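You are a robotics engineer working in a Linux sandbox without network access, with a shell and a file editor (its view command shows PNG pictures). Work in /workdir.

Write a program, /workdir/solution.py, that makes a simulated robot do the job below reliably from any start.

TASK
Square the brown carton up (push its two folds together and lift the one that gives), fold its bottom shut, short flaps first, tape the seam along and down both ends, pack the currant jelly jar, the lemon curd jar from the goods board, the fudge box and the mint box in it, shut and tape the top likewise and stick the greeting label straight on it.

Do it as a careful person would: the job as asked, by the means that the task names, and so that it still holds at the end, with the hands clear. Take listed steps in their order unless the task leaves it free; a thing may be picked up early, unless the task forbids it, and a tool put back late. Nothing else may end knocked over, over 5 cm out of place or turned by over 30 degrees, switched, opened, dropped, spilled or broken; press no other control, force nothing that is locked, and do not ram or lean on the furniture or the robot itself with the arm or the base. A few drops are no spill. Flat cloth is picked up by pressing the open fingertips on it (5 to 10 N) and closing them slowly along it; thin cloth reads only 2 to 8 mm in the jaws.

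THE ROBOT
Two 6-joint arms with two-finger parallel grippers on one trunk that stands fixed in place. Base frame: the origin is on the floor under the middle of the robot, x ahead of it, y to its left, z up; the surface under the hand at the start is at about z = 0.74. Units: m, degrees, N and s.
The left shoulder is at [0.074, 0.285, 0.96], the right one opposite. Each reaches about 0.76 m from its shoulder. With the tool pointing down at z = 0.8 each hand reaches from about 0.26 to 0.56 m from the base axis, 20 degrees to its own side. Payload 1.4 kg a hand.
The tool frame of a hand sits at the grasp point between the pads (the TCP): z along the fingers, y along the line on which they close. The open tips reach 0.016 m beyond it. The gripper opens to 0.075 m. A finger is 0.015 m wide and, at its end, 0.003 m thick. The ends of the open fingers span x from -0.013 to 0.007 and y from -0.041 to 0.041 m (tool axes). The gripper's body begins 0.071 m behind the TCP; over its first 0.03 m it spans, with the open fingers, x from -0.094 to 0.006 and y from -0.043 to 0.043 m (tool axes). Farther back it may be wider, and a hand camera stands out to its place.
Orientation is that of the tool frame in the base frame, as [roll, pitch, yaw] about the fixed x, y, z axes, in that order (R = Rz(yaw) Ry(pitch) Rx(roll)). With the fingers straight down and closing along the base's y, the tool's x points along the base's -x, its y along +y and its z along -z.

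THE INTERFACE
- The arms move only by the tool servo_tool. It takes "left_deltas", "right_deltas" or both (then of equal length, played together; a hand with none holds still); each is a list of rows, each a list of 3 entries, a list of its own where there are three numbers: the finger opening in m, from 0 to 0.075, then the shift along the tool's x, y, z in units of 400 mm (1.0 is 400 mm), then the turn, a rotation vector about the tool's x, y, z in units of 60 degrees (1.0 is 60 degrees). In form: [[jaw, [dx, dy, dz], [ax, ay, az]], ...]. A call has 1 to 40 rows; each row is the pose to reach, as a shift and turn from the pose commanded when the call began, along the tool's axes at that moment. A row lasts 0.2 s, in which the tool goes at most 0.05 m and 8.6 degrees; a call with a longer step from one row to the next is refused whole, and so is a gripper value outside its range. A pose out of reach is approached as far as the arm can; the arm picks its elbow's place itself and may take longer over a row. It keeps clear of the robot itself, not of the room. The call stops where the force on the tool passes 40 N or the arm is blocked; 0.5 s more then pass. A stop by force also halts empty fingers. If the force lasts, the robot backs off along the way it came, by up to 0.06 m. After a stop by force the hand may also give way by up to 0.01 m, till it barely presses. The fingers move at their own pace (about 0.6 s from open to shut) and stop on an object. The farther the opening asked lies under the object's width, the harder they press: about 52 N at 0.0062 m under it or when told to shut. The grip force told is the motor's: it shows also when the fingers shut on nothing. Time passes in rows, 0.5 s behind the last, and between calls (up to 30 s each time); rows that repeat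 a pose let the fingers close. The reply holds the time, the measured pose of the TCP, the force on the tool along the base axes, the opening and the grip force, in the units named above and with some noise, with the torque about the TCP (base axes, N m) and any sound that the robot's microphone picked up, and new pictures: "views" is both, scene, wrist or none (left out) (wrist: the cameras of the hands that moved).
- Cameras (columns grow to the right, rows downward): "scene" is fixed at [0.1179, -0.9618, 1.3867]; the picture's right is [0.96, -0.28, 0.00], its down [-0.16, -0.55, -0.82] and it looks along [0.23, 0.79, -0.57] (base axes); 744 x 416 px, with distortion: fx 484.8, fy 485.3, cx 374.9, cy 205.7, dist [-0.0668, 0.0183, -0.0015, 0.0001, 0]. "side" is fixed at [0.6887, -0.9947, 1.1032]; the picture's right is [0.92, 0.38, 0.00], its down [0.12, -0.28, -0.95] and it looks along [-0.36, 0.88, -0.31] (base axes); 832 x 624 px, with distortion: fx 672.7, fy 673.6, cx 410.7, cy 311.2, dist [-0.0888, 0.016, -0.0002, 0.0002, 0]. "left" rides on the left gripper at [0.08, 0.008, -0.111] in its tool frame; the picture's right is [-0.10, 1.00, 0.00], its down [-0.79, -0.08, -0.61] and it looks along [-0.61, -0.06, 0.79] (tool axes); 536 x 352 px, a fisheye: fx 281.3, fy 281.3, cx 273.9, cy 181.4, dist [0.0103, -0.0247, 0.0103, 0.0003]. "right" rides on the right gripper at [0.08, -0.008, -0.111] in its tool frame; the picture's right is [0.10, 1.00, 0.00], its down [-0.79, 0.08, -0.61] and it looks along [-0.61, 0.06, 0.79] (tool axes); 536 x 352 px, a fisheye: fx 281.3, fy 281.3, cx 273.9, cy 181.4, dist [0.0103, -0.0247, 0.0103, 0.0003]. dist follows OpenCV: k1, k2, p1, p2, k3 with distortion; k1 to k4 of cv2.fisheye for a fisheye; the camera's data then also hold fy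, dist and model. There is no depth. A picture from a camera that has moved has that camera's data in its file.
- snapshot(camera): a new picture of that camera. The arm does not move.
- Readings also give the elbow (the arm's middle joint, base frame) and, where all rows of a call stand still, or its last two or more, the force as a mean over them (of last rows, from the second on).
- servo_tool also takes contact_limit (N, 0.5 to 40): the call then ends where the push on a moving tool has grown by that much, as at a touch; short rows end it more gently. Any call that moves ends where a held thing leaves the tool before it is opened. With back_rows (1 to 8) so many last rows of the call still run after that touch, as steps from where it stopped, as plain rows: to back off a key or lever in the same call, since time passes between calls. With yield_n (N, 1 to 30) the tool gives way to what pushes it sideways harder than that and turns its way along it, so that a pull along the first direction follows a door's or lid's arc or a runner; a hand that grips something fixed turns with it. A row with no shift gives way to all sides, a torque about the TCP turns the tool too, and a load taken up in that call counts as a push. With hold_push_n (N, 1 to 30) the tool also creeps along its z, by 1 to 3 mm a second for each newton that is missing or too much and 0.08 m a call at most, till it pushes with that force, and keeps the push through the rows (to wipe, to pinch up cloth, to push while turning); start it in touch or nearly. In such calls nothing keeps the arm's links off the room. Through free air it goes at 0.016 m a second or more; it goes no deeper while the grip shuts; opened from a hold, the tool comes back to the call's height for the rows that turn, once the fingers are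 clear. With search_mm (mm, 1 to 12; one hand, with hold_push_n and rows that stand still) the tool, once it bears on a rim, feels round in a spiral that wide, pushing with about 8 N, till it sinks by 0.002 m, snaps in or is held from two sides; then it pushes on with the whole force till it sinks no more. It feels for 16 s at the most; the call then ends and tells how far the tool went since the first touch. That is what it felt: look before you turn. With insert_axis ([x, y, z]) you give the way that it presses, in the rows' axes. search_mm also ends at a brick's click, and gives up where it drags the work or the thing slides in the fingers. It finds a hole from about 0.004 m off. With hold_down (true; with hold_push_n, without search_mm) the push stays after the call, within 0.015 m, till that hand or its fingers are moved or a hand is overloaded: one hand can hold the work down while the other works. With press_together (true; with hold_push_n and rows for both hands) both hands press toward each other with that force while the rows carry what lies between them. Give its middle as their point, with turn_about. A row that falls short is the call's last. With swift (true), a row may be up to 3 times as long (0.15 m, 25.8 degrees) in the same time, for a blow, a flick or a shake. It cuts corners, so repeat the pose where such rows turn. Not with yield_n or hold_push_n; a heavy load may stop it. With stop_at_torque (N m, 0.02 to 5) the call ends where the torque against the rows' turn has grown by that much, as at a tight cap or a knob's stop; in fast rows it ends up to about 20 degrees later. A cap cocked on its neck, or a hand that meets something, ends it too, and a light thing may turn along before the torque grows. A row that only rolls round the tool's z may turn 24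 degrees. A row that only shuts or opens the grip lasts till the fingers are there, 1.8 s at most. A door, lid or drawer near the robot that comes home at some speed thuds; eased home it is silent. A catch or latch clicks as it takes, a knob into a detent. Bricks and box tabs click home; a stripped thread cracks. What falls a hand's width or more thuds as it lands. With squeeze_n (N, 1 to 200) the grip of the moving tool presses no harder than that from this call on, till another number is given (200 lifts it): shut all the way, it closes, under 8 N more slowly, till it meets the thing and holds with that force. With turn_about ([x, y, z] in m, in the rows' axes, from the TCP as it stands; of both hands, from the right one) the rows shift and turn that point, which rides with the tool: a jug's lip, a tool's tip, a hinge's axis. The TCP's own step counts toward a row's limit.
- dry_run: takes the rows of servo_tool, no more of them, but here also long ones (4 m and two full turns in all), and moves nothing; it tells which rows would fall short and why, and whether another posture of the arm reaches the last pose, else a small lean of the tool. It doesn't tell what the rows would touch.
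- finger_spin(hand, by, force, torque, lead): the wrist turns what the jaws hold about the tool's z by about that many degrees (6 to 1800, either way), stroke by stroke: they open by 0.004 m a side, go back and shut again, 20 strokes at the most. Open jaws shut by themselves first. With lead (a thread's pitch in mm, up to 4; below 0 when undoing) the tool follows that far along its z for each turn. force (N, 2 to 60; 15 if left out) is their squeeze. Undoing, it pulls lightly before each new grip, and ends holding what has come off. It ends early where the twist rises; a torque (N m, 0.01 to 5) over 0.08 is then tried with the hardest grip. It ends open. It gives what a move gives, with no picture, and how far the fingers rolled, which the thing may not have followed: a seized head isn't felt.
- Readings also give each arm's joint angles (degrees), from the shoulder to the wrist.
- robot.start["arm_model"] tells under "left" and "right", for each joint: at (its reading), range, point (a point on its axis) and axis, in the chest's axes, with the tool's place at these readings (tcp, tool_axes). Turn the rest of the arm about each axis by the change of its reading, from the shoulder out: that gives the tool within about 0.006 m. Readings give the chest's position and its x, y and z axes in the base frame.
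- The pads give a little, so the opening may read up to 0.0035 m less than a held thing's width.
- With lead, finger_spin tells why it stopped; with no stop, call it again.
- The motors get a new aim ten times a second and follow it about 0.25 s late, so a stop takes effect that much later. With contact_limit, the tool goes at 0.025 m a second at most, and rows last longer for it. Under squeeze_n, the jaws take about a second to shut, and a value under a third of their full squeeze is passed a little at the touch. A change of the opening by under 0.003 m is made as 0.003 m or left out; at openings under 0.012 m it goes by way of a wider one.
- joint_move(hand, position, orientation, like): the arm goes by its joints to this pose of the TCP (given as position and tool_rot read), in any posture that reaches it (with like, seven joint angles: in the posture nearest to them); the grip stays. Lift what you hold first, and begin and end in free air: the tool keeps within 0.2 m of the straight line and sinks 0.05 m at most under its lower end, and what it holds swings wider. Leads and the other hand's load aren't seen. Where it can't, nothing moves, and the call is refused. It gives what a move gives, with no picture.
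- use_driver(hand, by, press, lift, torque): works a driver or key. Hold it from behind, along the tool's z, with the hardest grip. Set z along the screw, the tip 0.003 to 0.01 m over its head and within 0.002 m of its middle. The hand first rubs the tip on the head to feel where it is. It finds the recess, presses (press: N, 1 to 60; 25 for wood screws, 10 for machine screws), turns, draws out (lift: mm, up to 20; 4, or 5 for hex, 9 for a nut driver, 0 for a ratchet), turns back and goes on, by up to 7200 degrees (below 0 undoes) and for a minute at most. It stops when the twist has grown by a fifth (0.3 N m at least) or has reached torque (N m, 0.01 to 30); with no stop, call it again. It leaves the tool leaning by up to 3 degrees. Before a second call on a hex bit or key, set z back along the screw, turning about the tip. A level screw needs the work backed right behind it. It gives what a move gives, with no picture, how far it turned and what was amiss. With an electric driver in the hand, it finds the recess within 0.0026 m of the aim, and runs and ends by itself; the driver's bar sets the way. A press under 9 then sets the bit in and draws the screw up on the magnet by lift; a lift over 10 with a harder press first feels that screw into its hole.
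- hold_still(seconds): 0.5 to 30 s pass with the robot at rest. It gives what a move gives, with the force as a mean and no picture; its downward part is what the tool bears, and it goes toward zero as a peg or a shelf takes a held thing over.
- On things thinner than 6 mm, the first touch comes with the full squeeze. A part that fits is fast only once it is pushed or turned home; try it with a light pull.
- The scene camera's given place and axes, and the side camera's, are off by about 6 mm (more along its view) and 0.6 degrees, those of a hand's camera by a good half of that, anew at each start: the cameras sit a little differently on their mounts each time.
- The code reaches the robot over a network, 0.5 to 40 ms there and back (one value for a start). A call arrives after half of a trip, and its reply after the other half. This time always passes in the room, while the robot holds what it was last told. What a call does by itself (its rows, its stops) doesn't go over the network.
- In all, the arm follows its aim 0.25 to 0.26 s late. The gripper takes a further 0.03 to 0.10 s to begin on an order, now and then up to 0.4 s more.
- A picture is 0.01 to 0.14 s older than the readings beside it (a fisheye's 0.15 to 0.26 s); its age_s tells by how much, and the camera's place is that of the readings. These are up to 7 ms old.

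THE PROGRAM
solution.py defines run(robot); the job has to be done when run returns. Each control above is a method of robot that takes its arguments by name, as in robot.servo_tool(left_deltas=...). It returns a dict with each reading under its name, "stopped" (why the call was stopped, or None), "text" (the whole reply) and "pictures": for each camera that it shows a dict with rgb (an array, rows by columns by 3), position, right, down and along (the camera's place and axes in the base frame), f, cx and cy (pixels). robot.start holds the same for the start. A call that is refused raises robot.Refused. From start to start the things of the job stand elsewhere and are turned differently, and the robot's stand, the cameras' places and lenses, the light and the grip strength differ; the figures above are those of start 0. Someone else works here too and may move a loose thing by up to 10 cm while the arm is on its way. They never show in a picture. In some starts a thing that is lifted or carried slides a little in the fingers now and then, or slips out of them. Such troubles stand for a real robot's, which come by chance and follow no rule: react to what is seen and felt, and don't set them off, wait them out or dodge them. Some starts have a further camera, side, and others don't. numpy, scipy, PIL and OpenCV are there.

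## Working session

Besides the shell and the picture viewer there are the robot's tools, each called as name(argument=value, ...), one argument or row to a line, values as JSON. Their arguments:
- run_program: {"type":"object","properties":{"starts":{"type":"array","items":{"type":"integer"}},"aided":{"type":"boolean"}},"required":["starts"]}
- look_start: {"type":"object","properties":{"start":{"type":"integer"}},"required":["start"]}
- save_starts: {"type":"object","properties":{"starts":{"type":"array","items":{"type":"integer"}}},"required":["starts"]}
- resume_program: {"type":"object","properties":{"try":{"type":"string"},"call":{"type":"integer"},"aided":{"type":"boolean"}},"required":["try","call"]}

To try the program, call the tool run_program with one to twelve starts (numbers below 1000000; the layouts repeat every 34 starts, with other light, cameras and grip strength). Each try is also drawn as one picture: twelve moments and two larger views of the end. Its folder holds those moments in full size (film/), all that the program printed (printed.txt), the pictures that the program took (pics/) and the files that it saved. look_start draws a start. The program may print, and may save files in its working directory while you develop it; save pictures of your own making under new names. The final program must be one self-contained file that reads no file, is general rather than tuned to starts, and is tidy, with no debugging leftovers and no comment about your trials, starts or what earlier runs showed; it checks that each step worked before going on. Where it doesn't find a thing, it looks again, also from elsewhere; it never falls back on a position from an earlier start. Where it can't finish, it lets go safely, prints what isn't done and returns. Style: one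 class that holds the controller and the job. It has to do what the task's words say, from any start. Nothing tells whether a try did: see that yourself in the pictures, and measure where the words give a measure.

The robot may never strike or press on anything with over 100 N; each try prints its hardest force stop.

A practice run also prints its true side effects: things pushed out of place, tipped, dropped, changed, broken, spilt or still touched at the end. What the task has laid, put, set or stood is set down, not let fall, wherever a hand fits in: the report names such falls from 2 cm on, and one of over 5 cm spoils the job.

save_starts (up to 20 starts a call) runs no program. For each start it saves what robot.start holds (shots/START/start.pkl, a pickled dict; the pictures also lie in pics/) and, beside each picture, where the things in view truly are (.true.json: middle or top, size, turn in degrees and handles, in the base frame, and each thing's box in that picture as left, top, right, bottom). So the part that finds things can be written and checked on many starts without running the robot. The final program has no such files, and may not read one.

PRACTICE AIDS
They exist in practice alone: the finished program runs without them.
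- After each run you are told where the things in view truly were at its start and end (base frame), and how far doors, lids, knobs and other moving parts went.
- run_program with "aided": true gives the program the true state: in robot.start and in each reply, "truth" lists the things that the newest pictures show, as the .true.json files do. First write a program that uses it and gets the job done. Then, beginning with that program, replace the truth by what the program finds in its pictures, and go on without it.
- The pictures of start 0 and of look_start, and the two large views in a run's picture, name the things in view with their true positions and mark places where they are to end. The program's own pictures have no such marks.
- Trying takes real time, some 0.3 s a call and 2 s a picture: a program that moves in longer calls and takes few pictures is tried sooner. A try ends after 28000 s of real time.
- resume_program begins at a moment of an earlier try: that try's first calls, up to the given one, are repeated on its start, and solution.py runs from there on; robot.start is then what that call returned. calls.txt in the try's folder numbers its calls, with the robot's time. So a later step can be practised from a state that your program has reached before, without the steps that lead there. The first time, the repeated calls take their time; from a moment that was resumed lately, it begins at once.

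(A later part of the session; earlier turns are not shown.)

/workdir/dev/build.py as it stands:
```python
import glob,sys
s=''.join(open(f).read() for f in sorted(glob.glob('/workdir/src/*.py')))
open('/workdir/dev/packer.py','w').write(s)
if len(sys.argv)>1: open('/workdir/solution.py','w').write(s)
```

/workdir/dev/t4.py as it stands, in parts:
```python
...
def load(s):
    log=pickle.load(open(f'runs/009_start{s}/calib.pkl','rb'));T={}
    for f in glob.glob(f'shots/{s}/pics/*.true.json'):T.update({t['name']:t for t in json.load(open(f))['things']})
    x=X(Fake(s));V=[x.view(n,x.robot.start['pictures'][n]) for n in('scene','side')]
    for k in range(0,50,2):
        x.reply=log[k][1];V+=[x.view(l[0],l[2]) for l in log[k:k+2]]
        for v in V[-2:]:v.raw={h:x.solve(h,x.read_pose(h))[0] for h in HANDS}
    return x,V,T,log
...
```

```bash
cd /workdir; cat src/30_cam.py src/40_cal.py src/99_tail.py; cat dev/exp.py
```

```text
    # ------------------------------------------------------------------ cameras

    def view(self, name, picture):
        """A picture with its lens and its true pose as far as that is known."""
        axes = np.array([picture["right"], picture["down"], picture["along"]]).T
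        given = pose(picture["position"], Rotation.from_matrix(axes).as_matrix())
        view = SimpleNamespace(
            name=name, rgb=picture["rgb"], fisheye=picture.get("model") == "fisheye",
            focal=np.array([picture["f"], picture.get("fy", picture["f"])]),
            centre=np.array([picture["cx"], picture["cy"]]), lens=np.array(picture.get("dist", [0] * 5), float),
            read={h: self.joints(h) - self.offset[h] for h in HANDS}, jaw={h: self.width(h) for h in HANDS})
        if name in HANDS:
            self.mount.setdefault(name, inverse(self.read_pose(name)) @ given)
        else:
            self.fixed.setdefault(name, given)
        return self.located(view)

    def located(self, view):
        name = view.name
        if name in HANDS:
            view.frame = self.forward(name, view.read[name] + self.offset[name]) @ self.mount[name]
        else:
            view.frame = self.fixed[name]
        return view

    def snap(self, name):
        return self.view(name, self.robot.snapshot(camera=name)["pictures"][name])

    @staticmethod
    def project(view, points):
        """Pixels of base-frame points."""
        p = (np.asarray(points, float) - view.frame[:3, 3]) @ view.frame[:3, :3]
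        k = view.lens
        if view.fisheye:
            r = np.hypot(p[..., 0], p[..., 1]) + 1e-12
            t = np.minimum(np.arctan2(r, p[..., 2]), 1.5)
            xy = p[..., :2] * (t * np.polyval([k[3], k[2], k[1], k[0], 1], t * t) / r)[..., None]
        else:
            x, y = np.moveaxis(p[..., :2] / np.maximum(p[..., 2:], 1e-3), -1, 0)
            r2 = np.minimum(x * x + y * y, 2)
            gain = np.polyval([k[4], k[1], k[0], 1], r2)
            xy = np.stack([x * gain + 2 * k[2] * x * y + k[3] * (r2 + 2 * x * x),
                           y * gain + k[2] * (r2 + 2 * y * y) + 2 * k[3] * x * y], -1)
        return xy * view.focal + view.centre

    @staticmethod
    def rays(view, pixels):
        """Base-frame directions of pixels."""
        matrix = np.array([[view.focal[0], 0, view.centre[0]], [0, view.focal[1], view.centre[1]], [0, 0, 1]])
        undistort = cv2.fisheye.undistortPoints if view.fisheye else cv2.undistortPoints
        xy = undistort(np.asarray(pixels, float).reshape(-1, 1, 2), matrix, view.lens).reshape(-1, 2)
        return unit(np.c_[xy, np.ones(len(xy))]) @ view.frame[:3, :3].T

    def on_level(self, view, pixels, z):
        """Where the rays of pixels meet the level z."""
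        rays = self.rays(view, pixels)
        return view.frame[:3, 3] + rays * ((z - view.frame[2, 3]) / np.minimum(rays[:, 2], -1e-3))[:, None]

    def unhidden(self, view):
        """Mask of the pixels that show neither the robot's arms nor the lens's dark corners."""
        mask = np.ones(view.rgb.shape[:2], np.uint8)
        for hand in HANDS:
            load, self.load[hand] = self.load[hand], None
            centres, radii = self.arm_balls(hand, view.read[hand] + self.offset[hand], view.jaw[hand])
            self.load[hand] = load
            away = centres - view.frame[:3, 3]
            far = np.linalg.norm(away, axis=1)
            seen = (away @ view.frame[:3, 2] > 0.25 * far) & (far > 0.075)
            grow = 0.004 if hand == view.name else 0.012
            for (u, v), r in zip(self.project(view, centres[seen]), (1.25 * radii[seen] + grow) / far[seen]):
                cv2.circle(mask, (int(u), int(v)), int(r * view.focal[0]), 0, -1)
        if view.fisheye:
            v, u = np.indices(mask.shape)
            mask[np.hypot(u - view.centre[0], v - view.centre[1]) > 1.03 * view.focal[0]] = 0
        return mask

    def resample(self, view, points, image=None):
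        """The picture's values at a grid of base-frame points, and where these are in plain view."""
        if not hasattr(view, "mask"):
            view.mask = self.unhidden(view)
        uv = self.project(view, points).astype(np.float32)
        ahead = (points - view.frame[:3, 3]) @ view.frame[:3, 2] > 0.01
        values = cv2.remap(view.rgb if image is None else image, uv[..., 0], uv[..., 1], cv2.INTER_LINEAR,
                           borderMode=cv2.BORDER_REPLICATE)
        return values, (cv2.remap(view.mask, uv[..., 0], uv[..., 1], cv2.INTER_NEAREST) > 0) & ahead

    @staticmethod
    def grid(frame, x_range, y_range, step):
        """Points of a frame's xy plane; rows run along its x, columns along its y."""
        x, y = np.meshgrid(np.arange(*x_range, step), np.arange(*y_range, step), indexing="ij")
        return place(frame, np.stack([x, y, 0 * x], -1))

    # ------------------------------------------------------------------ calibration

    def features(self, view):
        """Corner features of a picture as taken and as flattened onto the table: (rays, descriptors) each."""
        grey = cv2.cvtColor(view.rgb, cv2.COLOR_RGB2GRAY)
        sift, step = cv2.SIFT_create(1500, contrastThreshold=0.02), 0.0015
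        points = self.grid(pose(TABLE * UP), (0.15, 1.0), (-0.8, 0.5), step)
        flat, seen = self.resample(view, points, grey)
        seen &= unit(points - view.frame[:3, 3])[..., 2] < -0.45
        flat = np.log(flat.astype(np.float32) + 15)
        flat = cv2.GaussianBlur(flat, (0, 0), 0.8) - cv2.GaussianBlur(flat, (0, 0), 8)
        flat = np.clip(128 + 45 * flat / (np.sqrt(cv2.GaussianBlur(flat * flat, (0, 0), 12)) + 0.01), 0, 255)
        found = []
        for image, mask in ((grey, view.mask), (flat.astype(np.uint8), seen.astype(np.uint8))):
            keys, descriptors = sift.detectAndCompute(image, cv2.erode(mask, np.ones((7, 7))))
            if len(keys) < 3:
                found.append(None)
                continue
            uv = np.array([key.pt for key in keys]) - 0.25
            rays = self.rays(view, uv) if image is grey else unit(
                points[0, 0] + np.c_[uv[:, 1], uv[:, 0], 0 * uv[:, 0]] * step - view.frame[:3, 3])
            found.append((rays @ view.frame[:3, :3], descriptors))
        return found

    def matches(self, views):
        """Indices of two views and the two rays, in camera axes, for every feature they share."""
        features, matcher, rows = [self.features(view) for view in views], cv2.BFMatcher(), []
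        for i, j in itertools.combinations(range(len(views)), 2):
            if np.linalg.norm(views[i].frame[:3, 3] - views[j].frame[:3, 3]) < 0.02:
                continue
            for a, b in zip(features[i], features[j]):
                if a is not None and b is not None:
                    rows += [(i, j, *a[0][m.queryIdx], *b[0][m.trainIdx])
                             for m, second in matcher.knnMatch(a[1], b[1], k=2) if m.distance < 0.7 * second.distance]
        rows = np.array(rows).reshape(-1, 8)
        return rows[:, 0].astype(int), rows[:, 1].astype(int), rows[:, 2:5], rows[:, 5:]

    def calibrate(self, views, found=None):
        """Fit joint offsets, camera mounts and the fixed cameras' poses to what the pictures share."""
        first, second, rays_a, rays_b = found or self.matches(views)
        names = list(self.fixed)
        mount, fixed = dict(self.mount), dict(self.fixed)
        spread = np.r_[np.tile(np.r_[np.radians([0.8, 0.6, 0.6, 3, 3, 4]), [0.002] * 3, [0.004] * 3], 2),
                       np.tile([0.004, 0.004, 0.008, 0.007, 0.007, 0.007], len(names)),
                       np.tile([0.0007] * 3 + [0.002] * 3, len(views))]

        def adopt(x):
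            small = lambda p: pose(p[:3], rotation(p[3:]))
            parts = (x * spread).reshape(-1, 6)
            for k, hand in enumerate(HANDS):
                self.offset[hand], self.mount[hand] = parts[2 * k], mount[hand] @ small(parts[2 * k + 1])
            for name, part in zip(names, parts[4:]):
                self.fixed[name] = fixed[name] @ small(part)
            return np.array([self.located(view).frame @ small(part * (view.name in HANDS))
                             for view, part in zip(views, parts[4 + len(names):])])

        def gaps(frames):
            """For each match: the angle by which the rays miss each other, and by which they miss the table."""
            a = np.einsum("nij,nj->ni", frames[first, :3, :3], rays_a)
            b = np.einsum("nij,nj->ni", frames[second, :3, :3], rays_b)
            pa, pb = frames[first, :3, 3], frames[second, :3, 3]
            na, nb = np.cross(pb - pa, a), np.cross(pb - pa, b)
            skew = (na * b).sum(1) / np.sqrt((na * na).sum(1) + (nb * nb).sum(1))
            far_a, far_b = ((TABLE - p[:, 2]) / np.minimum(r[:, 2], -0.05) for p, r in ((pa, a), (pb, b)))
            along = unit((pb - pa) * [1, 1, 0] + 1e-9)
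            apart = ((pa + a * far_a[:, None] - pb - b * far_b[:, None]) * along).sum(1)
            return skew, apart / np.hypot(far_a / a[:, 2], far_b / b[:, 2]), pa + a * far_a[:, None]

        x = np.zeros(len(spread))
        pair = first * len(views) + second
        for scale in (0.04, 0.03, 0.02, 0.015, 0.01, 0.007, 0.005, 0.003, 0.002, 0.0015, 0.0015, 0.0015):
            frames = adopt(x)
            skew, _, _ = gaps(frames)
            weight = (np.abs(skew) < 5 * scale) / (1 + (skew / scale) ** 2)
            weight /= scale * np.sqrt(1 + np.bincount(pair, weight ** 2)[pair] / 30)
            slopes = np.array([(gaps(adopt(x + 0.01 * e))[0] - skew) * 100 for e in np.eye(len(x))]).T * weight[:, None]
            x -= np.linalg.solve(slopes.T @ slopes + np.eye(len(x)), slopes.T @ (skew * weight) + x)
        agree = np.abs(gaps(adopt(x))[0]) < 0.003
        return {name: int(sum(agree[(first == k) | (second == k)].sum() for k, view in enumerate(views) if view.name == name))
                for name in list(HANDS) + names}


def run(robot):
    CartonPacker(robot).run()
"development harness: logs calls, checkpoints state, prints truth"
import os,sys,pickle,subprocess
exec(open('/workdir/dev/build.py').read().replace('len(sys.argv)>1','False'))
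from packer import *
np.set_printoptions(precision=4,suppress=True,linewidth=170)
HZ=dict(front=.051,back=.051,left=.047,right=.047)
CACHE={}
class Proxy:
    def __init__(s,robot,n=0): s.r=robot;s.start=robot.start;s.Refused=getattr(robot,'Refused',Exception);s.n=n;s.truth={}
    def __getattr__(s,k):
        if k.startswith('__'):raise AttributeError(k)
        def f(**kw):
            r=getattr(s.r,k)(**kw);s.n+=1
            if r.get('truth'):s.truth={t['name']:t for t in r['truth']}
            ex=[l for l in r['text'].split('\n') if l and not l.startswith(('time','left_','right_','chest','left joints allow','right joints allow','truth','taken','stops so far','stopped in'))]
            if ex or r['stopped']:print(f'   [{s.n}]',r['stopped'],ex)
            return r
        return f
class Fake:
    def __init__(s,n): s.start=pickle.load(open(f'/workdir/shots/{n}/start.pkl','rb'))
class X(CartonPacker):
    def __init__(s,robot,ck=None):
        super().__init__(Proxy(robot))
        if ck:
            d=pickle.load(open('/workdir/runs/'+ck+'.pkl','rb'));s.robot.n=d.pop('n');s.robot.truth=d.pop('truth',{});d['obstacles'].update(s.obstacles);s.__dict__.update(d)
        else:
            s.robot.truth={t['name']:t for t in robot.start.get('truth',[])}
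    def ck(s,name):
        d={k:v for k,v in s.__dict__.items() if k not in('robot','box')};d['n']=s.robot.n;d['truth']=s.robot.truth
        pickle.dump(d,open(name+'.pkl','wb'));print('CK',name,'call',s.robot.n,'t',s.reply['time'])
    def rep(s,tag='',hs=HANDS):
        o=f"[{s.robot.n}] {s.reply['time']:.0f}s {tag}"
        for h in hs:
            T=s.tool(h);A=s.aimed(h);t=place(T,[0,0,TIP])
            o+=f" |{h[0]} tip{t.round(3)} e{((t-place(A,[0,0,TIP]))*1000).round(0)} r{np.degrees(rotvec(T[:3,:3]@A[:3,:3].T)).round(0)} F{np.round(s.reply[h+'_ft_force'])} w{s.width(h)*1000:.1f}"
        print(o.replace('. ',' ').replace('.]',']').replace('  ',' ').replace('  ',' '))
    def state(s,c='scene'):
        v=s.snap(c);o=''
        for n,t in sorted(s.robot.truth.items()):
            if n=='brown carton':o=f"C{t['centre']} yaw{t['yaw']} tilt{t['tilt']} "+o
            elif 'now' in t:o+=' '+''.join(w[0] if w!='back' else 'K' for w in n.split()[2:])+f"={t['now']:.0f}"
            elif 'gun' in n:o+=f" gun{t['centre']} {t['yaw']} {t['tilt']}"
        print('     ',o);return v
    def cheat(s,n):
        import json,glob
        C=pickle.load(open('/workdir/tmp/cheat.pkl','rb'))[n]
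        for h in HANDS:s.offset[h],s.stand[h],s.mount[h]=C[h];s.goal[h]=s.joints(h)
        s.fixed={k:C[k] for k in('scene','side')}
        T={}
        for f in glob.glob(f'/workdir/shots/{n}/pics/*.true.json'):T.update({t['name']:t for t in json.load(open(f))['things']})
        for k,t in T.items():
            if 'jar' in k or 'box' in k or 'board' in k:s.obstacles['goods '+k]=block(pose(t['centre'],spin(2,t['yaw'])),t['size'],.027 if 'jar' in k else 0)
        t=T['greeting label'];s.obstacles['feeder']=block(pose(np.r_[t['centre'][:2],.777],spin(2,t['yaw']))@pose([0,.02,0]),[.12,.15,.08])
        c=s.view('scene',s.robot.start['pictures']['scene'])
        hsv=cv2.cvtColor(c.rgb,cv2.COLOR_RGB2HSV);m=(((hsv[...,0]<6)|(hsv[...,0]>174))&(hsv[...,1]>120)).astype(np.uint8)
        k,l,st,ce=cv2.connectedComponentsWithStats(m);P=[s.on_level(c,ce[i],.795)[0] for i in range(1,k) if st[i,4]>400]
        s.hub=max([p for p in P if p[1]<-.3],key=lambda p:p[0]);s.obstacles['gun']=block(pose(np.r_[s.hub[:2],.77]),[.11,.11,.06],.055)
        s.T=T;return T
    def best(s,h,pts,ok=lambda R:True,cost=lambda R:0,jaw=0,skip=2,**k):
        "orientation that reaches all tip points with most room"
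        g=np.array(np.meshgrid(np.arange(-180,180,15),np.arange(0,100,7.5),np.arange(-180,180,10),indexing='ij')).reshape(3,-1)
        R=attitude(*g);R=R[np.broadcast_to(ok(R),len(R))]
        T=np.stack([tip_at(p,R) for p in pts],1);i,wv=s.choose(h,T,cost(R),jaw=jaw,skip=skip,**k)
        print('best',h,'x',R[i][:,0].round(2),'z',R[i][:,2].round(2),round(wv,4),np.degrees(s.solve(h,T[i,0])[0]).round());return R[i]
    def frame(s):
        c=s.robot.truth.get('brown carton',s.T['brown carton']);a=np.radians(c['yaw']);u=np.array([np.cos(a),np.sin(a),0]);return u,np.cross(UP,u),np.r_[c['centre'][:2],.74]
    def gunframe(s):
        t=s.robot.truth['red tape gun'];return pose(t['centre'],spin(2,t['yaw']))@pose([.0333,.006,0])
    def takegun(s,G,mass=.4):
        s.inhand=inverse(s.tool('right'))@G
        balls=np.array([(0,0,0,.06),(.06,-.035,0,.03),(.11,-.059,.013,.015),(.11,-.059,-.013,.015),(-.12,-.023,0,.02),(-.15,-.023,0,.02),(-.175,-.023,0,.02)])
        balls[:,:3]=place(s.inhand,balls[:,:3]);s.load['right']=SimpleNamespace(mass=mass,centre=place(s.inhand,[-.01,-.015,0]),balls=balls);s.obstacles.pop('gun',0)
    def roller(s,p,n,m,phi):
< truncated lines 250-273 >
...des(B,shear).items():
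            s.obstacles['c wall '+name]=block(F,[L,.0035,.101])
            for end,sg in(('top',1),('bottom',-1)):
                s.obstacles[f'c {end} {name}']=block(F@pose([0,0,sg*HZ[name]],spin(0,sg*ang.get(end+' '+name,0)))@pose([0,0,sg*.038]),[L-.004,.0035,.076])
    def box(s):
        "carton frame and shear from the truth"
        t=s.robot.truth;P=lambda n:np.array(t['brown carton'+n]['centre'])
        c=t['brown carton'];ax={}
        walls={k:P(n) for k,n in(('front',''),('back',' back wall'),('left',' left wall'),('right',' right wall')) if 'brown carton'+n in t}
        a=[t[k]['now'] if 'back' not in k else 180-t[k]['now'] for k in t if k.endswith('wall')];sh=90-a[0] if a else s.shear
        A,Bp=[],[];S=s.sides(np.eye(4),sh)
        for k,(F,L) in S.items():
            if k in walls:A.append(F[:3,3]);Bp.append(walls[k])
            for e,sg in(('top',1),('bottom',-1)):
                f=t.get(f'brown carton {k} {e} flap')
                if f:A.append(place(F,[0,0,sg*HZ[k]]));Bp.append(f['pivot']);A.append(place(F@pose([0,0,sg*HZ[k]],spin(0,sg*f['now'])),[0,0,sg*.038]));Bp.append(f['centre'])
        A,Bp=np.array(A),np.array(Bp);R=Rotation.align_vectors(Bp-Bp.mean(0),A-A.mean(0))[0].as_matrix()
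        s.B=pose(Bp.mean(0)-R@A.mean(0),R);s.shear=sh
        s.ang={**getattr(s,'ang',{}),**{f'{k.split()[3]} {k.split()[2]}':v['now'] for k,v in t.items() if k.endswith('flap')}}
        s.plates(s.B,sh,s.ang);print('box',s.B[:3,3].round(3),'x',s.B[:3,0].round(2),'z',s.B[:3,2].round(2),'shear',round(sh,1),'res',np.abs(place(s.B,A)-Bp).max().round(4));return s.B
    def regrip(s,ends,end='bottom',hands=HANDS):
        "carry the carton by a flap to the best of the given poses [(pose,cost)]"
        B=s.B;S=s.sides(B,s.shear);sg=1 if end=='top' else -1;res=[]
        for hand in hands:
          for flap,(F,L) in S.items():
            g=[(x,th,fl) for x in np.linspace(-L/2+.02,L/2-.02,7) for th in range(-70,71,10) for fl in(1,-1)]
            G=inverse(B)@F@np.array([pose([x,0,sg*.113],aim(-sg*np.cos(np.radians(th))*UP+np.sin(np.radians(th))*EX,fl*EX)) for x,th,fl in g])
            T0=B@G;q,m=s.solve(hand,np.stack([shifted(T0,-.04*T0[:,:3,2]),T0],1));c=s.clearance(hand,q,other=False,jaw=.03,ignore=[f'c {end} '+flap]).min(1);m=m.min(1)
            for E,cost in ends:
                m2=s.solve(hand,np.stack([E@G,shifted(E@G,.02*UP)],1))[1].min(1);v=np.minimum.reduce([m,m2,c*1e3,m*0+15]);i=np.argmax(v-.02*np.abs(np.array(g)[:,0])*1e3)
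                res.append((v[i]-cost,hand,flap,g[i],G[i],E))
        v,hand,flap,g,G,E=max(res,key=lambda r:r[0]);print('regrip',round(v),hand,flap,np.round(g,3),heading(E[:3,0]))
        T=B@G;z=T[:3,2]
        s.go(hand,shifted(T,-.04*z),.03);s.settle(hand);s.line(**{hand:T},speed=.05);s.settle(hand);s.grip(hand,0);s.rep('gripped',[hand]);s.state('side')
        for k in[k for k in s.obstacles if k.startswith('c ')]:del s.obstacles[k]
        s.load[hand]=s.cartonballs(B,T)
        s.line(**{hand:shifted(T,.04*UP)},speed=.05);s.rep('up',[hand]);s.state('side')
        F=E@G;s.go(hand,shifted(F,.02*UP),speed=.15);s.rep('over',[hand]);s.state('side');s.box()
        for k in[k for k in s.obstacles if k.startswith('c ')]:del s.obstacles[k]
        s.line(**{hand:F},speed=.03);s.load[hand]=None;s.grip(hand,.03);s.line(**{hand:shifted(F,-.045*F[:3,2])});s.state('side');s.box()
    def lathe_plan(s,Bs,right,left,at=0.0,verbose=True,drv='left',tail='right'):
        "two-hand pinch along carton poses; returns worth, tool paths and contact normals"
        S=s.sides(np.eye(4),s.shear);keep=dict(s.obstacles);K=len(Bs);t=np.linspace(0,1,K)
        for k in[k for k in s.obstacles if k.startswith('c ')]:del s.obstacles[k]
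        solid=[[block(B@F,[L,.0035,.256]) for F,L in S.values()] for B in Bs]
        FR,FL=S[right][0],S[left][0]
        g=np.array(np.meshgrid(np.arange(0,360,15),np.arange(-50,51,12.5),np.arange(-50,51,12.5),indexing='ij')).reshape(3,-1)
        beta=g[1][:,None]+(g[2]-g[1])[:,None]*t
        R=spin(1,g[0])[:,None]@spin(0,90)@spin(1,beta)
        pt=np.stack([np.where(beta>0,-.005,.006)*np.minimum(abs(beta)/10,1),0*beta,0*beta+TIP],-1)
        TR=np.array(Bs)@FR@pose([0,.00175,at]-np.einsum('okij,okj->oki',R,pt),R)
        def pick(hand,T,jaw,cost):
            q,m=s.solve(hand,T);m=m.min(1)-500*(np.abs(np.diff(q,axis=1)).max((1,2))>1.5);k=np.argsort(cost-np.minimum(m,20))[:300]
            c=np.min([s.clearance(hand,q[k,j],jaw=jaw,skip=6,other=False,extra=solid[j]) for j in range(K)],0)*1e3
            c2=np.min([s.clearance(hand,q[k,j],jaw=jaw,skip=14,other=False,extra=solid[j]) for j in range(K)],0)*1e3
            v=np.minimum.reduce([m[k],c2,c*3+6,c*0+20])-cost[k];i=np.argmax(v);return k[i],v[i],m[k[i]],c[i],c2[i]
        i,*vr=pick(drv,TR,.075,.03*abs(g[1]-g[2])+.01*(abs(g[1])+abs(g[2])))
        nL=np.array([(B@FL)[:3,1] for B in Bs]);pL=np.array([place(B@FL,[0,.00175,at]) for B in Bs])
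        h=np.array(np.meshgrid(np.arange(0,181,15),np.arange(30,91,10),np.arange(-180,180,30),[0,1],indexing='ij')).reshape(4,-1)
        hd=np.unwrap(np.arctan2(nL[:,1],nL[:,0]));RL=attitude(h[0][:,None]+h[3][:,None]*np.degrees(hd-hd[0]),h[1][:,None]+0*t,h[2][:,None]+0*t)
        TL=tip_at(pL+.003*nL,RL);cost=8*(1+np.einsum('oki,ki->ok',RL[...,2],nL).max(1))
        j,*vl=pick(tail,TL,0,cost);s.obstacles=keep
        if verbose:print('lathe R',g[:,i],np.round(vr),'L',h[:,j],np.round(vl))
        return min(vr[0],vl[0]),TL[j],TR[i],pL,np.array([place(B@FR,[0,.00175,at]) for B in Bs])
    def turnpath(s,B0,axis,angle,yaw,xy,top,z1,K=7):
        "lift, turn about a carton axis while yawing, set down"
        out=[B0]
        for t in np.linspace(0,1,K):
            R=spin(2,yaw*t)@B0[:3,:3]@rotation(np.radians(angle*t)*np.array(axis));c=B0[:3,3]+(np.r_[xy,0]-B0[:3,3])*t
            low=(np.abs(R[2])*[.115,.077,.128]).sum();out.append(pose([c[0],c[1],max(.74+low+top,0)],R))
        return out+[pose(np.r_[xy,z1],R)]
    def lathe(s,Bs,a,c,at=0.0,F=4,cam='side'):
        v,TR,TL,pR,pL=s.lathe_plan(Bs,a,c,at);n=unit(pL-pR)
        s.go('left',shifted(TL[0],.015*n[0]),OPEN);s.go('right',shifted(TR[0],-.015*n[0]),0);s.settle(*HANDS)
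        s.line(TL[0],TR[0],speed=.02);s.lean(left=-F*n[0],right=F*n[0]);s.rep('pinch');s.state(cam);s.ck('pinch')
        for i,j in((1,2),(2,4),(4,len(Bs)-3),(len(Bs)-3,len(Bs)-1),(len(Bs)-1,len(Bs))):
            if j<=i:continue
            s.line(TL[i:j],TR[i:j],speed=.04,turn_speed=20,push={'left':-F*n[i:j]+.7*UP,'right':F*n[i:j]+.7*UP});s.rep(j);s.state(cam)
            s.box();print('   want',Bs[j-1][:3,3].round(3),np.degrees(rotvec(s.B[:3,:3]@Bs[j-1][:3,:3].T)).round())
        s.lean(left=0*UP,right=0*UP);s.line(shifted(TL[-1],.025*n[-1]),shifted(TR[-1],-.025*n[-1]),speed=.04);s.state(cam);s.box()
    def clear(s):
        for k in[k for k in s.obstacles if k.startswith('c ')]:del s.obstacles[k]
    def flapframe(s,end,name,a):
        "origin hinge middle, x along hinge, y outward normal, z along the flap"
        F,L=s.sides(s.B,s.shear)[name]
        if end=='bottom':F=F@pose(matrix=spin(1,180))
        return F@pose([0,0,HZ[name]],spin(0,a))
    def foldplan(s,hand,end,name,angles,r=.06,xs=(-.04,-.02,0,.02,.04),other=False,ignore=(),verbose=True):
        g=np.array(np.meshgrid(np.arange(-180,180,20),np.arange(0,61,10),np.arange(-180,180,20),xs,indexing='ij')).reshape(4,-1)
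        R=attitude(*g[:3]);r=np.broadcast_to(r,len(angles));Fs=[s.flapframe(end,name,a) for a in angles]
        T=np.stack([tip_at(place(F,np.c_[g[3],0*g[3]+.005,0*g[3]+k]),R) for F,k in zip(Fs,r)],1)
        q,m=s.solve(hand,T);m=m.min(1);k=np.flatnonzero((m>3)&(np.abs(np.diff(q,axis=1)).max((1,2))<1.5));k=k[np.argsort(-m[k])][:1500]
        c=np.min([s.clearance(hand,q[k,j],jaw=0,skip=14,other=other,ignore=[f'c {end} {name}',*ignore],extra=[block(F@pose([0,0,.037]),[.15,.0035,.075])]) for j,F in enumerate(Fs)],0)*1e3
        v=np.minimum(np.minimum(m[k],20),c*2)-abs(g[3][k])*50+.02*c;i=k[np.argmax(v)]
        if verbose:print('fold',hand,name,g[:,i],'m',m[i].round(),'c',c[np.argmax(v)].round(),'x',R[i][:,0].round(2),'z',R[i][:,2].round(2))
        return lambda a,rr=r[0],out=0:tip_at(place(s.flapframe(end,name,a),[g[3][i],.005+out,rr]),R[i])
    def gripplan(s,end,name,angles,hands=HANDS,depth=.02,other=False,verbose=True):
        L=.15 if name in('left','right') else .21;res=[]
        g=np.array(np.meshgrid(np.linspace(-L/2+.015,L/2-.015,9),np.arange(-60,61,10),[1,-1],indexing='ij')).reshape(3,-1);th=np.radians(g[1])[:,None]
        G=tip_at(np.c_[g[0],0*g[0],0*g[0]+.075-depth],aim(-np.cos(th)*UP+np.sin(th)*EX,g[2][:,None]*EX))
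        T=np.stack([s.flapframe(end,name,a)@G for a in angles],1)
        for h in hands:
            q,m=s.solve(h,T);m=m.min(1);c=s.clearance(h,q,jaw=.004,other=other,ignore=[f'c {end} {name}']).min(1)*1e3
            v=np.minimum(m,c);i=np.argmax(v);res.append((v[i],h,G[i]))
            if verbose:print('grip',name,h,g[:,i],m[i].round(),c[i].round())
        return max(res,key=lambda r:r[0])
    def creasepose(s,g,a,mid=55,jaw=.03):
        "tool pose in the frame of the upright flap; g=(x,theta0,flip,theta1,gamma1)"
        t=np.clip((a-mid)/30,0,1);R=spin(0,min(a,mid)*(1-t)+g[4]*t)@spin(1,g[1]*(1-t)+g[3]*t)@spin(2,90-90*g[2])@DOWN
        p=np.stack([g[0],0*g[0]+.002*(a>mid),0*g[0]+np.interp(a,[mid,125],[.056,.052])],-1)@spin(0,a).T
        return pose(p-np.einsum('...ij,...j->...i',R,np.stack([0*g[2],g[2]*jaw/2*(a>mid),0*g[2]+TIP],-1)),R)
    def creaseplan(s,end,name,hands=HANDS,mid=55,last=122,other=False,verbose=True,jaw=.03):
        L=.15 if name in('left','right') else .21;F=lambda a:s.flapframe(end,name,a);ig=[f'c {end} {name}']
        key=(end,name,mid,last,tuple(round(s.ang.get(f'{end} {k}',0),-1) for k in('left','right','front','back')))
        if key not in CACHE:
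            g=np.array(np.meshgrid(np.linspace(-L/2+.015,L/2-.015,9),np.arange(-60,61,10),[1,-1],np.arange(-40,41,10),[-20,-5,10,25],indexing='ij')).reshape(5,-1);g=g[:,abs(g[1]-g[3])<=30]
            T=np.stack([s.creasepose(g,a,mid) for a in(0,mid/2,mid,mid+1,mid+15,min(mid+30,last),last)],1);T=np.concatenate([shifted(T[:,:1],-.03*T[:,:1,:3,2]),T],1)
            bl=s.hand_balls(jaw)[4:];W=F(0)@T;P=np.einsum('okij,nj->okni',W[...,:3,:3],bl[:,:3])+W[:,:,None,:3,3]
            c=np.min([(s.distance(P,o)-bl[:,3]).min((1,2)) for n,o in s.obstacles.items() if n.startswith('c ') and n not in ig],0)*1e3
            CACHE[key]=(g[:,c>0],T[c>0],c[c>0])
        g,T,c=CACHE[key];res=[]
        for h in hands:
            q,m=s.solve(h,F(0)@T);m=m.min(1);v=np.minimum(np.minimum(m,c),15)+.02*(np.minimum(m,30)+c)-.02*abs(g[1]-g[3])
            k=np.argsort(-v)[:30];v=np.minimum(v[k],s.clearance(h,q[k],jaw=jaw,skip=14,other=other,ignore=ig).min(1)*1e3+3);i=k[v.argmax()];res.append((v.max(),h,g[:,i],m[i],c[i]))
        v,h,gi,m,c=max(res,key=lambda r:r[0])
        if verbose:print('crease',name,h,gi,np.round([v,m,c]))
        return SimpleNamespace(v=v,hand=h,g=gi,G=s.creasepose(gi,0),F=F,sy=gi[2],jaw=jaw,mid=mid,last=last,roll=lambda a:F(0)@s.creasepose(gi,a,mid))
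    def bend(s,p,to,cam='side',press=7,a0=0):
        h=p.hand;T=p.F(a0)@p.G
        s.go(h,shifted(T,-.03*T[:3,2]),.03);s.settle(h);s.line(**{h:T},speed=.05);s.grip(h,0)
        s.bearing[h]=place(inverse(p.G),[0,0,0]);s.lean(**{h:-press*UP})
        for a in to:
            s.line(**{h:[p.F(x)@p.G for x in np.linspace(a0,a,5)[1:]]},speed=.05,turn_speed=25);a0=a;s.rep(a,[h]);s.state(cam)
    def rollover(s,p,F=6,wait=15,cam='side',leave=True):
        h=p.hand;s.jaw[h]=p.jaw;s.bearing[h]=np.array([0,p.sy*p.jaw/2,TIP]);inw=-p.F(0)[:3,1]
        s.line(**{h:p.roll(p.mid+2)},speed=.03,hold=2,push={h:-F*UP+inw})
        s.line(**{h:[p.roll(k) for k in np.linspace(p.mid,p.last,8)[1:]]},speed=.04,turn_speed=25,hold=1,push={h:-F*UP});s.rep(p.last,[h])
        if wait:s.robot.hold_still(seconds=wait)
        s.state(cam)
        if leave:
            s.line(**{h:[p.roll(k) for k in(p.last-17,max(p.last-37,p.mid+2))]+[shifted(p.roll(max(p.last-37,p.mid+20)),.03*UP),shifted(p.roll(max(p.last-37,p.mid+20)),.05*UP-.02*p.roll(85)[:3,2])]},speed=.06,push={h:[0*UP]*3});s.bearing[h]=TIP*UP;s.state(cam);s.box()
    def sideplan(s,end,name,angles,hands=HANDS,other=False,verbose=True):
        "grip near a corner of the flap, also from the side"
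        L=.15 if name in('left','right') else .21;res=[]
        g=np.array(np.meshgrid([-1,1],np.arange(0,101,10),[1,-1],[.045,.055],indexing='ij')).reshape(4,-1);th=np.radians(g[1]*g[0])[:,None]
        G=tip_at(np.c_[-g[0]*(L/2-.022),0*g[0],g[3]],aim(-np.cos(th)*UP+np.sin(th)*EX,g[2][:,None]*(np.cos(th)*EX+np.sin(th)*UP)))
        T=np.stack([s.flapframe(end,name,a)@G for a in angles],1);T=np.concatenate([shifted(T[:,:1],-.035*T[:,:1,:3,2]),T],1)
        for h in hands:
            q,m=s.solve(h,T);m=m.min(1)-500*(np.abs(np.diff(q,axis=1)).max((1,2))>1.5);c=s.clearance(h,q,jaw=.004,other=other,ignore=[f'c {end} {name}']).min(1)*1e3
            v=np.minimum(np.minimum(m,c*2+4),20)+.01*m;i=np.argmax(v);res.append(SimpleNamespace(v=v[i],hand=h,G=G[i],F=lambda a:s.flapframe(end,name,a)))
            if verbose:print('side',name,h,g[:,i],m[i].round(),c[i].round())
        return max(res,key=lambda r:r.v)
    def pickgun(s,G,g):
        T=G@g;s.obstacles.pop('gun',0);up=shifted(T,-.06*T[:3,2]);s.obstacles['gun']=block(G@pose([-.03,-.02,0]),[.33,.12,.055])
        s.go('right',up,.05);s.settle('right');s.line(right=T,speed=.06);s.settle('right');s.grip('right',0);s.takegun(G,.46);s.load['right'].mass=0;s.rep('gun',['right'])
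        s.load['right'].mass=.46;s.line(right=shifted(T,.04*UP),speed=.05,hold=1)
    def putgun(s,G):
        T=G@inverse(s.inhand);s.go('right',shifted(T,.03*UP),speed=.15);s.line(right=shifted(T,.003*UP),speed=.03);s.load['right']=None;s.line(right=T,hold=2);s.grip('right',.05);s.line(right=shifted(T,-.06*T[:3,2]))
        s.obstacles['gun']=block(G@pose([-.03,-.02,0]),[.33,.12,.055])
    def rl(s,tag=''):
        "roller in carton terms: along, across, height over the top"
        m=s.B[:3,0];c=place(s.B,[0,0,.0528*np.sign(s.B[2,2])]);A=np.stack([m,np.cross(UP,m),UP]);p=place(s.tool('right')@s.inhand,[.11,-.059,0])
        F=A@np.array(s.reply['right_ft_force']);print(f"[{s.robot.n}]",tag,(A@(p-c)*1e3).round(),'F',F.round())
    def pinchplan(s,hand,pts,n,other=False):
        "constant orientation that presses along n at all points"
        g=np.array(np.meshgrid(np.arange(-180,180,10),np.arange(30,75,7.5),np.arange(-180,180,15),indexing='ij')).reshape(3,-1);R=attitude(*g);R=R[R[...,2]@n>.45]
        T=np.stack([tip_at(p,R) for p in pts],1);wall=block(pose(np.mean(pts,0)+.1*n,aim(UP,n)),[.2,.4,.45])
        i,v=s.choose(hand,T,.01*(1-R[...,2]@n),enough=.012,jaw=0,skip=14,other=other,extra=[wall]);print('pinch',hand,round(v,4),'x',R[i][:,0].round(2),'z',R[i][:,2].round(2),s.solve(hand,T[i])[1].round())
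        return R[i]
```

```bash
cd /workdir; cat dev/dry.py dev/show.py dev/lay.py dev/build.py; cat runs/064_start3/solution.py; python3 dev/lay.py
```

```text
"run solution.py against an ideal robot that follows its commands (no contacts): catches planning errors offline"
import sys;sys.path.insert(0,'/workdir/dev')
from exp import *
import runpy,os
class Dry(Fake):
    class Refused(Exception):pass
    def __init__(s,n):
        super().__init__(n);s.r=dict(s.start);s.r['stopped']=None;s.r['text']=''
    def servo_tool(s,**k):
        s.r=dict(s.r)
        for h in HANDS:
            rows=k.get(h+'_deltas')
            if not rows:continue
            T=pose(s.r[h+'_position'],Rotation.from_euler('xyz',s.r[h+'_tool_rot'],degrees=True).as_matrix())@pose(np.array(rows[-1][1])*.4,rotation(np.radians(rows[-1][2])*60))
            s.r[h+'_position']=T[:3,3];s.r[h+'_tool_rot']=Rotation.from_matrix(T[:3,:3]).as_euler('xyz',degrees=True);s.r[h+'_width']=rows[-1][0];n=len(rows)
        s.r['time']+=n*.2+.5;return s.r
    def snapshot(s,camera):return s.r
    def hold_still(s,seconds):return s.r
f='/workdir/solution.py'
D=Dry(int(sys.argv[1]))
if len(sys.argv)>2:D.r=D.start=dict(pickle.load(open('/workdir/runs/'+sys.argv[2]+'.pkl','rb'))['reply'],pictures=D.r['pictures'])
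os.chdir('/workdir/tmp');runpy.run_path(f)['run'](D)
"show.py run cols scale cam:idx ... (idx into that camera's pictures, or a call number if 3 digits); optional crop x0,y0,x1,y1 after @"
import sys,glob,cv2
from mont import mont
run=glob.glob(f'/workdir/runs/{sys.argv[1]}*')[0];ims=[];L=[]
for a in sys.argv[4:]:
    a,_,crop=a.partition('@');cam,idx=a.split(':');fs=sorted(glob.glob(f'{run}/pics/*_{cam}.png'),key=lambda f:int(f.split('/')[-1].split('_')[0])) if cam!='film' else sorted(glob.glob(run+'/film/*.png'))
    if '~' in idx: sel=fs[slice(*[int(k) if k else None for k in idx.split('~')])]
    else: sel=[fs[int(k)] for k in idx.split(',')]
    for f in sel:
        im=cv2.imread(f)
        if crop:x0,y0,x1,y1=map(int,crop.split(','));im=im[y0:y1,x0:x1]
        ims.append((255*(im/255.)**.8).astype('uint8'));L.append(f.split('/')[-1][:-4])
mont(ims,int(sys.argv[2]),'/workdir/tmp/m1.png',float(sys.argv[3]),L)
import json,glob,numpy as np
def truth(s):
    T={}
    for f in glob.glob(f'/workdir/shots/{s}/pics/*.true.json'):T.update({t['name']:t for t in json.load(open(f))['things']})
    return T
if __name__=='__main__':
  for s in range(34):
    T=truth(s);g=lambda n:(f"{T[n]['centre'][0]:.2f} {T[n]['centre'][1]:5.2f} {T[n]['yaw']:5.0f}" if n in T else ' '*16)
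    print(f'{s:2d}',g('brown carton'),'|',g('goods board'),'|',g('red tape gun'),'|',g('greeting label'),[k for k in T if not any(w in k for w in('carton','jar','box','goods','gun','label'))])
import glob,sys
s=''.join(open(f).read() for f in sorted(glob.glob('/workdir/src/*.py')))
open('/workdir/dev/packer.py','w').write(s)
if len(sys.argv)>1: open('/workdir/solution.py','w').write(s)
import sys;sys.path.insert(0,'/workdir/dev')
from exp import *
def stage(b,B,pivot,edge,carry,yaw=0):
    "quarter turn away from the robot; pivot and edge in (far, up) from the carton's middle"
    m=B[:3,0];far=np.cross(m,UP);c=B[:3,3]+pivot[0]*far+pivot[1]*UP
    d=np.array(edge)-pivot;top=TABLE+np.hypot(*d)+.012;end=TABLE+d[0]
    way=[c,np.r_[c[:2],top]+(carry-.05)*far*.5,np.r_[c[:2],top]+(carry-.05)*far,np.r_[c[:2],(top+end)/2]+carry*far,np.r_[c[:2],end-.002]+carry*far]
    keep=dict(b.obstacles);b.clear();R={}
    for h in HANDS:
        n=SIDE[h]*m;g=np.array(np.meshgrid(np.arange(-90,91,7.5),[1,-1],indexing='ij')).reshape(2,-1)
        t=np.cos(np.radians(g[0]))[:,None]*-UP+np.sin(np.radians(g[0]))[:,None]*far
        Rs=aim(.67*n+.74*t,g[1][:,None]*np.cross(t,n));T=np.stack([tip_at(p-.11*n,Rs) for p in way],1)
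        i,v=b.choose(h,T,0,enough=.012,jaw=0,skip=14,other=False,extra=[block(pose(c+.04*far,aim(UP,n)),[.216,.3,.26])]);R[h]=Rs[i];print(h,g[:,i],round(v,4),b.solve(h,T[i])[1].round())
    b.obstacles=keep
    T=lambda ps,gap=0:{h:[tip_at(p-SIDE[h]*(.11+gap)*m,R[h]) for p in ps] for h in HANDS}
    def hinge(t):
        b.snap('side');b.box();print(t,*[(place(inverse(b.B)@b.tool(h),[0,0,TIP])*1e3).round().tolist() for h in HANDS],'theta',np.degrees(np.arctan2(-b.B[:3,2]@far,-b.B[2,2])).round())
    for h in HANDS:b.go(h,T([c],.018)[h][0],0)
    b.settle(*HANDS);b.line(**T([c]),speed=.02);b.lean(left=-8*m,right=8*m);hinge('pinch')
    for k in range(1,5):b.line(**T(way[k:k+1]),speed=.04,push={h:8*SIDE[h]*m+.5*UP*(k<3) for h in HANDS});hinge(k)
    b.lean(left=0*m,right=0*m);b.line(**T(way[-1:],.018),speed=.04);hinge('free')
    turn=rotation(np.radians(90)*np.cross(UP,far));return pose(way[-1]+.002*UP+turn@(B[:3,3]-c),turn@B[:3,:3])
def run(robot):
    b=X(robot,'053_start3/taped')
    B=stage(b,b.B,np.array([-.045,.015]),[.0785,-.127],.08);print(B[:3,3]);b.ck('side');b.B=B;b.plates(B,0,b.ang)
    B=stage(b,B,np.array([-.04,.022]),[.0528,-.0785],.04);print(B[:3,3]);b.ck('up')
 0 0.39 -0.29  -108 | 0.28  0.00   -64 |                  | 0.55  0.00   -98 []
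 1 0.46 -0.17   -98 |                  |                  | 0.65  0.11   -83 []
 2 0.47 -0.22   -98 | 0.46  0.10   -90 |                  | 0.64  0.07  -111 []
 3 0.47 -0.16   -86 | 0.46  0.12   170 |                  | 0.71  0.08   -79 []
 4 0.41 -0.19  -105 | 0.35  0.11   136 |                  | 0.59  0.09  -100 []
 5 0.47 -0.19  -101 | 0.42  0.12   115 |                  | 0.60  0.10   -92 []
 6 0.38 -0.15   -81 |                  |                  | 0.59  0.10   -87 []
 7                  | 0.45  0.14   100 |                  | 0.71  0.13   -83 []
 8 0.50 -0.07   -99 | 0.39  0.18     7 |                  | 0.68  0.12   -78 []
 9 0.45 -0.25  -107 | 0.30 -0.01    87 |                  | 0.54  0.03  -120 []
10 0.57 -0.22  -118 | 0.50  0.12    26 |                  | 0.74  0.05   -89 []
11 0.47 -0.18   -63 | 0.49  0.09    97 |                  | 0.66  0.02   -72 []
12 0.47 -0.23   -72 | 0.42  0.06   138 |                  | 0.67  0.03   -86 []
13 0.40 -0.18   -68 | 0.32  0.10   -16 |                  | 0.55  0.07  -111 []
14 0.47 -0.20   -95 |                  |                  | 0.58  0.06   -97 []
15 0.43 -0.24   -83 |                  |                  | 0.59 -0.02   -90 []
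16 0.39 -0.03   -87 | 0.31  0.23   -18 |                  | 0.56  0.19   -84 []
17 0.40 -0.24  -120 |                  |                  | 0.59  0.05   -89 []
18 0.40 -0.11   161 | 0.30  0.20   109 |                  | 0.57  0.21  -103 []
19 0.40 -0.18  -106 | 0.39  0.09   -76 |                  | 0.63  0.11   -91 []
20 0.35 -0.16   -65 | 0.31  0.09   173 |                  | 0.52  0.08   -65 []
21 0.39 -0.08   -75 | 0.33  0.19   -88 |                  | 0.54  0.19  -100 []
22 0.51 -0.13   -83 |                  |                  | 0.64  0.17  -111 []
23 0.50 -0.15   -68 |                  |                  | 0.69  0.09   -79 []
24 0.36 -0.16   -88 | 0.37  0.16   129 |                  | 0.56  0.11   -76 []
25 0.39 -0.27  -100 | 0.34  0.04    35 |                  | 0.57 -0.01   -78 []
26 0.37 -0.09   -62 | 0.26  0.20  -175 |                  | 0.51  0.16   -94 []
27 0.48 -0.18   -99 |                  |                  | 0.61  0.10   -98 []
28 0.44 -0.17  -107 | 0.34  0.11   -39 |                  | 0.55  0.08   -98 []
29 0.50 -0.21   -95 |                  |                  | 0.63  0.04   -75 []
30 0.49 -0.06   -94 | 0.41  0.26  -112 |                  | 0.63  0.22   -93 []
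31 0.53 -0.10   -98 |                  |                  | 0.75  0.13   -87 []
32 0.46 -0.05  -110 | 0.52  0.23     3 |                  | 0.69  0.21   -82 []
33 0.45 -0.22   -78 |                  |                  | 0.64  0.06   -89 []
```

```bash
cd /workdir; ls shots/3/pics; python3 - <<'E'
import json,glob
T={}
for f in glob.glob('shots/3/pics/*.true.json'):
    d=json.load(open(f));print(f,d.keys())
    T.update({t['name']:t for t in d['things']})
for k,t in T.items():
    if 'carton' not in k:print(t)
E
sed -n 52,80p dev/exp.py
```

```text
000_left.json
000_left.png
000_left.true.json
000_right.json
000_right.png
000_right.true.json
000_scene.json
000_scene.png
000_scene.true.json
000_side.json
000_side.png
000_side.true.json
shots/3/pics/000_side.true.json dict_keys(['time_s', 'things'])
shots/3/pics/000_scene.true.json dict_keys(['time_s', 'things'])
shots/3/pics/000_right.true.json dict_keys(['time_s', 'things'])
shots/3/pics/000_left.true.json dict_keys(['time_s', 'things'])
{'name': 'currant jelly jar', 'centre': [0.5, 0.061, 0.784], 'size': [0.054, 0.054, 0.072], 'yaw': 170.0, 'tilt': 0, 'foot_top_z': [0.748, 0.82], 'box': [60, 202, 98, 249]}
{'name': 'lemon curd jar', 'centre': [0.411, 0.077, 0.784], 'size': [0.054, 0.054, 0.072], 'yaw': 170.0, 'tilt': 0, 'foot_top_z': [0.748, 0.82], 'box': [39, 168, 80, 218]}
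{'name': 'fudge box', 'centre': [0.516, 0.155, 0.769], 'size': [0.05, 0.07, 0.042], 'yaw': 170.0, 'tilt': 0, 'foot_top_z': [0.748, 0.79], 'box': [97, 204, 142, 240]}
{'name': 'mint box', 'centre': [0.427, 0.17, 0.769], 'size': [0.05, 0.07, 0.042], 'yaw': 170.0, 'tilt': 0, 'foot_top_z': [0.748, 0.79], 'box': [78, 167, 129, 207]}
{'name': 'greeting label', 'centre': [0.71, 0.081, 0.815], 'size': [0.076, 0.114, 0.0], 'yaw': -79.0, 'tilt': 0, 'foot_top_z': [0.814, 0.816]}
{'name': 'goods board', 'centre': [0.463, 0.115, 0.744], 'size': [0.18, 0.18, 0.008], 'yaw': 170.0, 'tilt': 0, 'foot_top_z': [0.74, 0.748], 'box': [46, 152, 146, 228]}
            if 'jar' in k or 'box' in k or 'board' in k:s.obstacles['goods '+k]=block(pose(t['centre'],spin(2,t['yaw'])),t['size'],.027 if 'jar' in k else 0)
        t=T['greeting label'];s.obstacles['feeder']=block(pose(np.r_[t['centre'][:2],.777],spin(2,t['yaw']))@pose([0,.02,0]),[.12,.15,.08])
        c=s.view('scene',s.robot.start['pictures']['scene'])
        hsv=cv2.cvtColor(c.rgb,cv2.COLOR_RGB2HSV);m=(((hsv[...,0]<6)|(hsv[...,0]>174))&(hsv[...,1]>120)).astype(np.uint8)
        k,l,st,ce=cv2.connectedComponentsWithStats(m);P=[s.on_level(c,ce[i],.795)[0] for i in range(1,k) if st[i,4]>400]
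        s.hub=max([p for p in P if p[1]<-.3],key=lambda p:p[0]);s.obstacles['gun']=block(pose(np.r_[s.hub[:2],.77]),[.11,.11,.06],.055)
        s.T=T;return T
    def best(s,h,pts,ok=lambda R:True,cost=lambda R:0,jaw=0,skip=2,**k):
        "orientation that reaches all tip points with most room"
        g=np.array(np.meshgrid(np.arange(-180,180,15),np.arange(0,100,7.5),np.arange(-180,180,10),indexing='ij')).reshape(3,-1)
        R=attitude(*g);R=R[np.broadcast_to(ok(R),len(R))]
        T=np.stack([tip_at(p,R) for p in pts],1);i,wv=s.choose(h,T,cost(R),jaw=jaw,skip=skip,**k)
        print('best',h,'x',R[i][:,0].round(2),'z',R[i][:,2].round(2),round(wv,4),np.degrees(s.solve(h,T[i,0])[0]).round());return R[i]
    def frame(s):
        c=s.robot.truth.get('brown carton',s.T['brown carton']);a=np.radians(c['yaw']);u=np.array([np.cos(a),np.sin(a),0]);return u,np.cross(UP,u),np.r_[c['centre'][:2],.74]
    def gunframe(s):
        t=s.robot.truth['red tape gun'];return pose(t['centre'],spin(2,t['yaw']))@pose([.0333,.006,0])
    def takegun(s,G,mass=.4):
        s.inhand=inverse(s.tool('right'))@G
        balls=np.array([(0,0,0,.06),(.06,-.035,0,.03),(.11,-.059,.013,.015),(.11,-.059,-.013,.015),(-.12,-.023,0,.02),(-.15,-.023,0,.02),(-.175,-.023,0,.02)])
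        balls[:,:3]=place(s.inhand,balls[:,:3]);s.load['right']=SimpleNamespace(mass=mass,centre=place(s.inhand,[-.01,-.015,0]),balls=balls);s.obstacles.pop('gun',0)
    def roller(s,p,n,m,phi):
        "tool pose with roller centre at p"
        n,m=np.array(n,float),np.array(m,float);c,k=np.cos(np.radians(phi)),np.sin(np.radians(phi))
        return pose(p,np.stack([c*n+k*m,k*n-c*m,np.cross(m,n)],1))@pose([-.11,.059,0])@inverse(s.inhand)
    def torques(s,h):
        q=s.solve(h,s.stand[h]@s.sent[h])[0]-s.solve(h,s.stand[h]@s.read_pose(h))[0];return q*JOINT_STIFFNESS
    def rr(s,tag=''):
        f=lambda T:place(T@s.inhand,[.11,-.059,0]);p=f(s.tool('right'))
```

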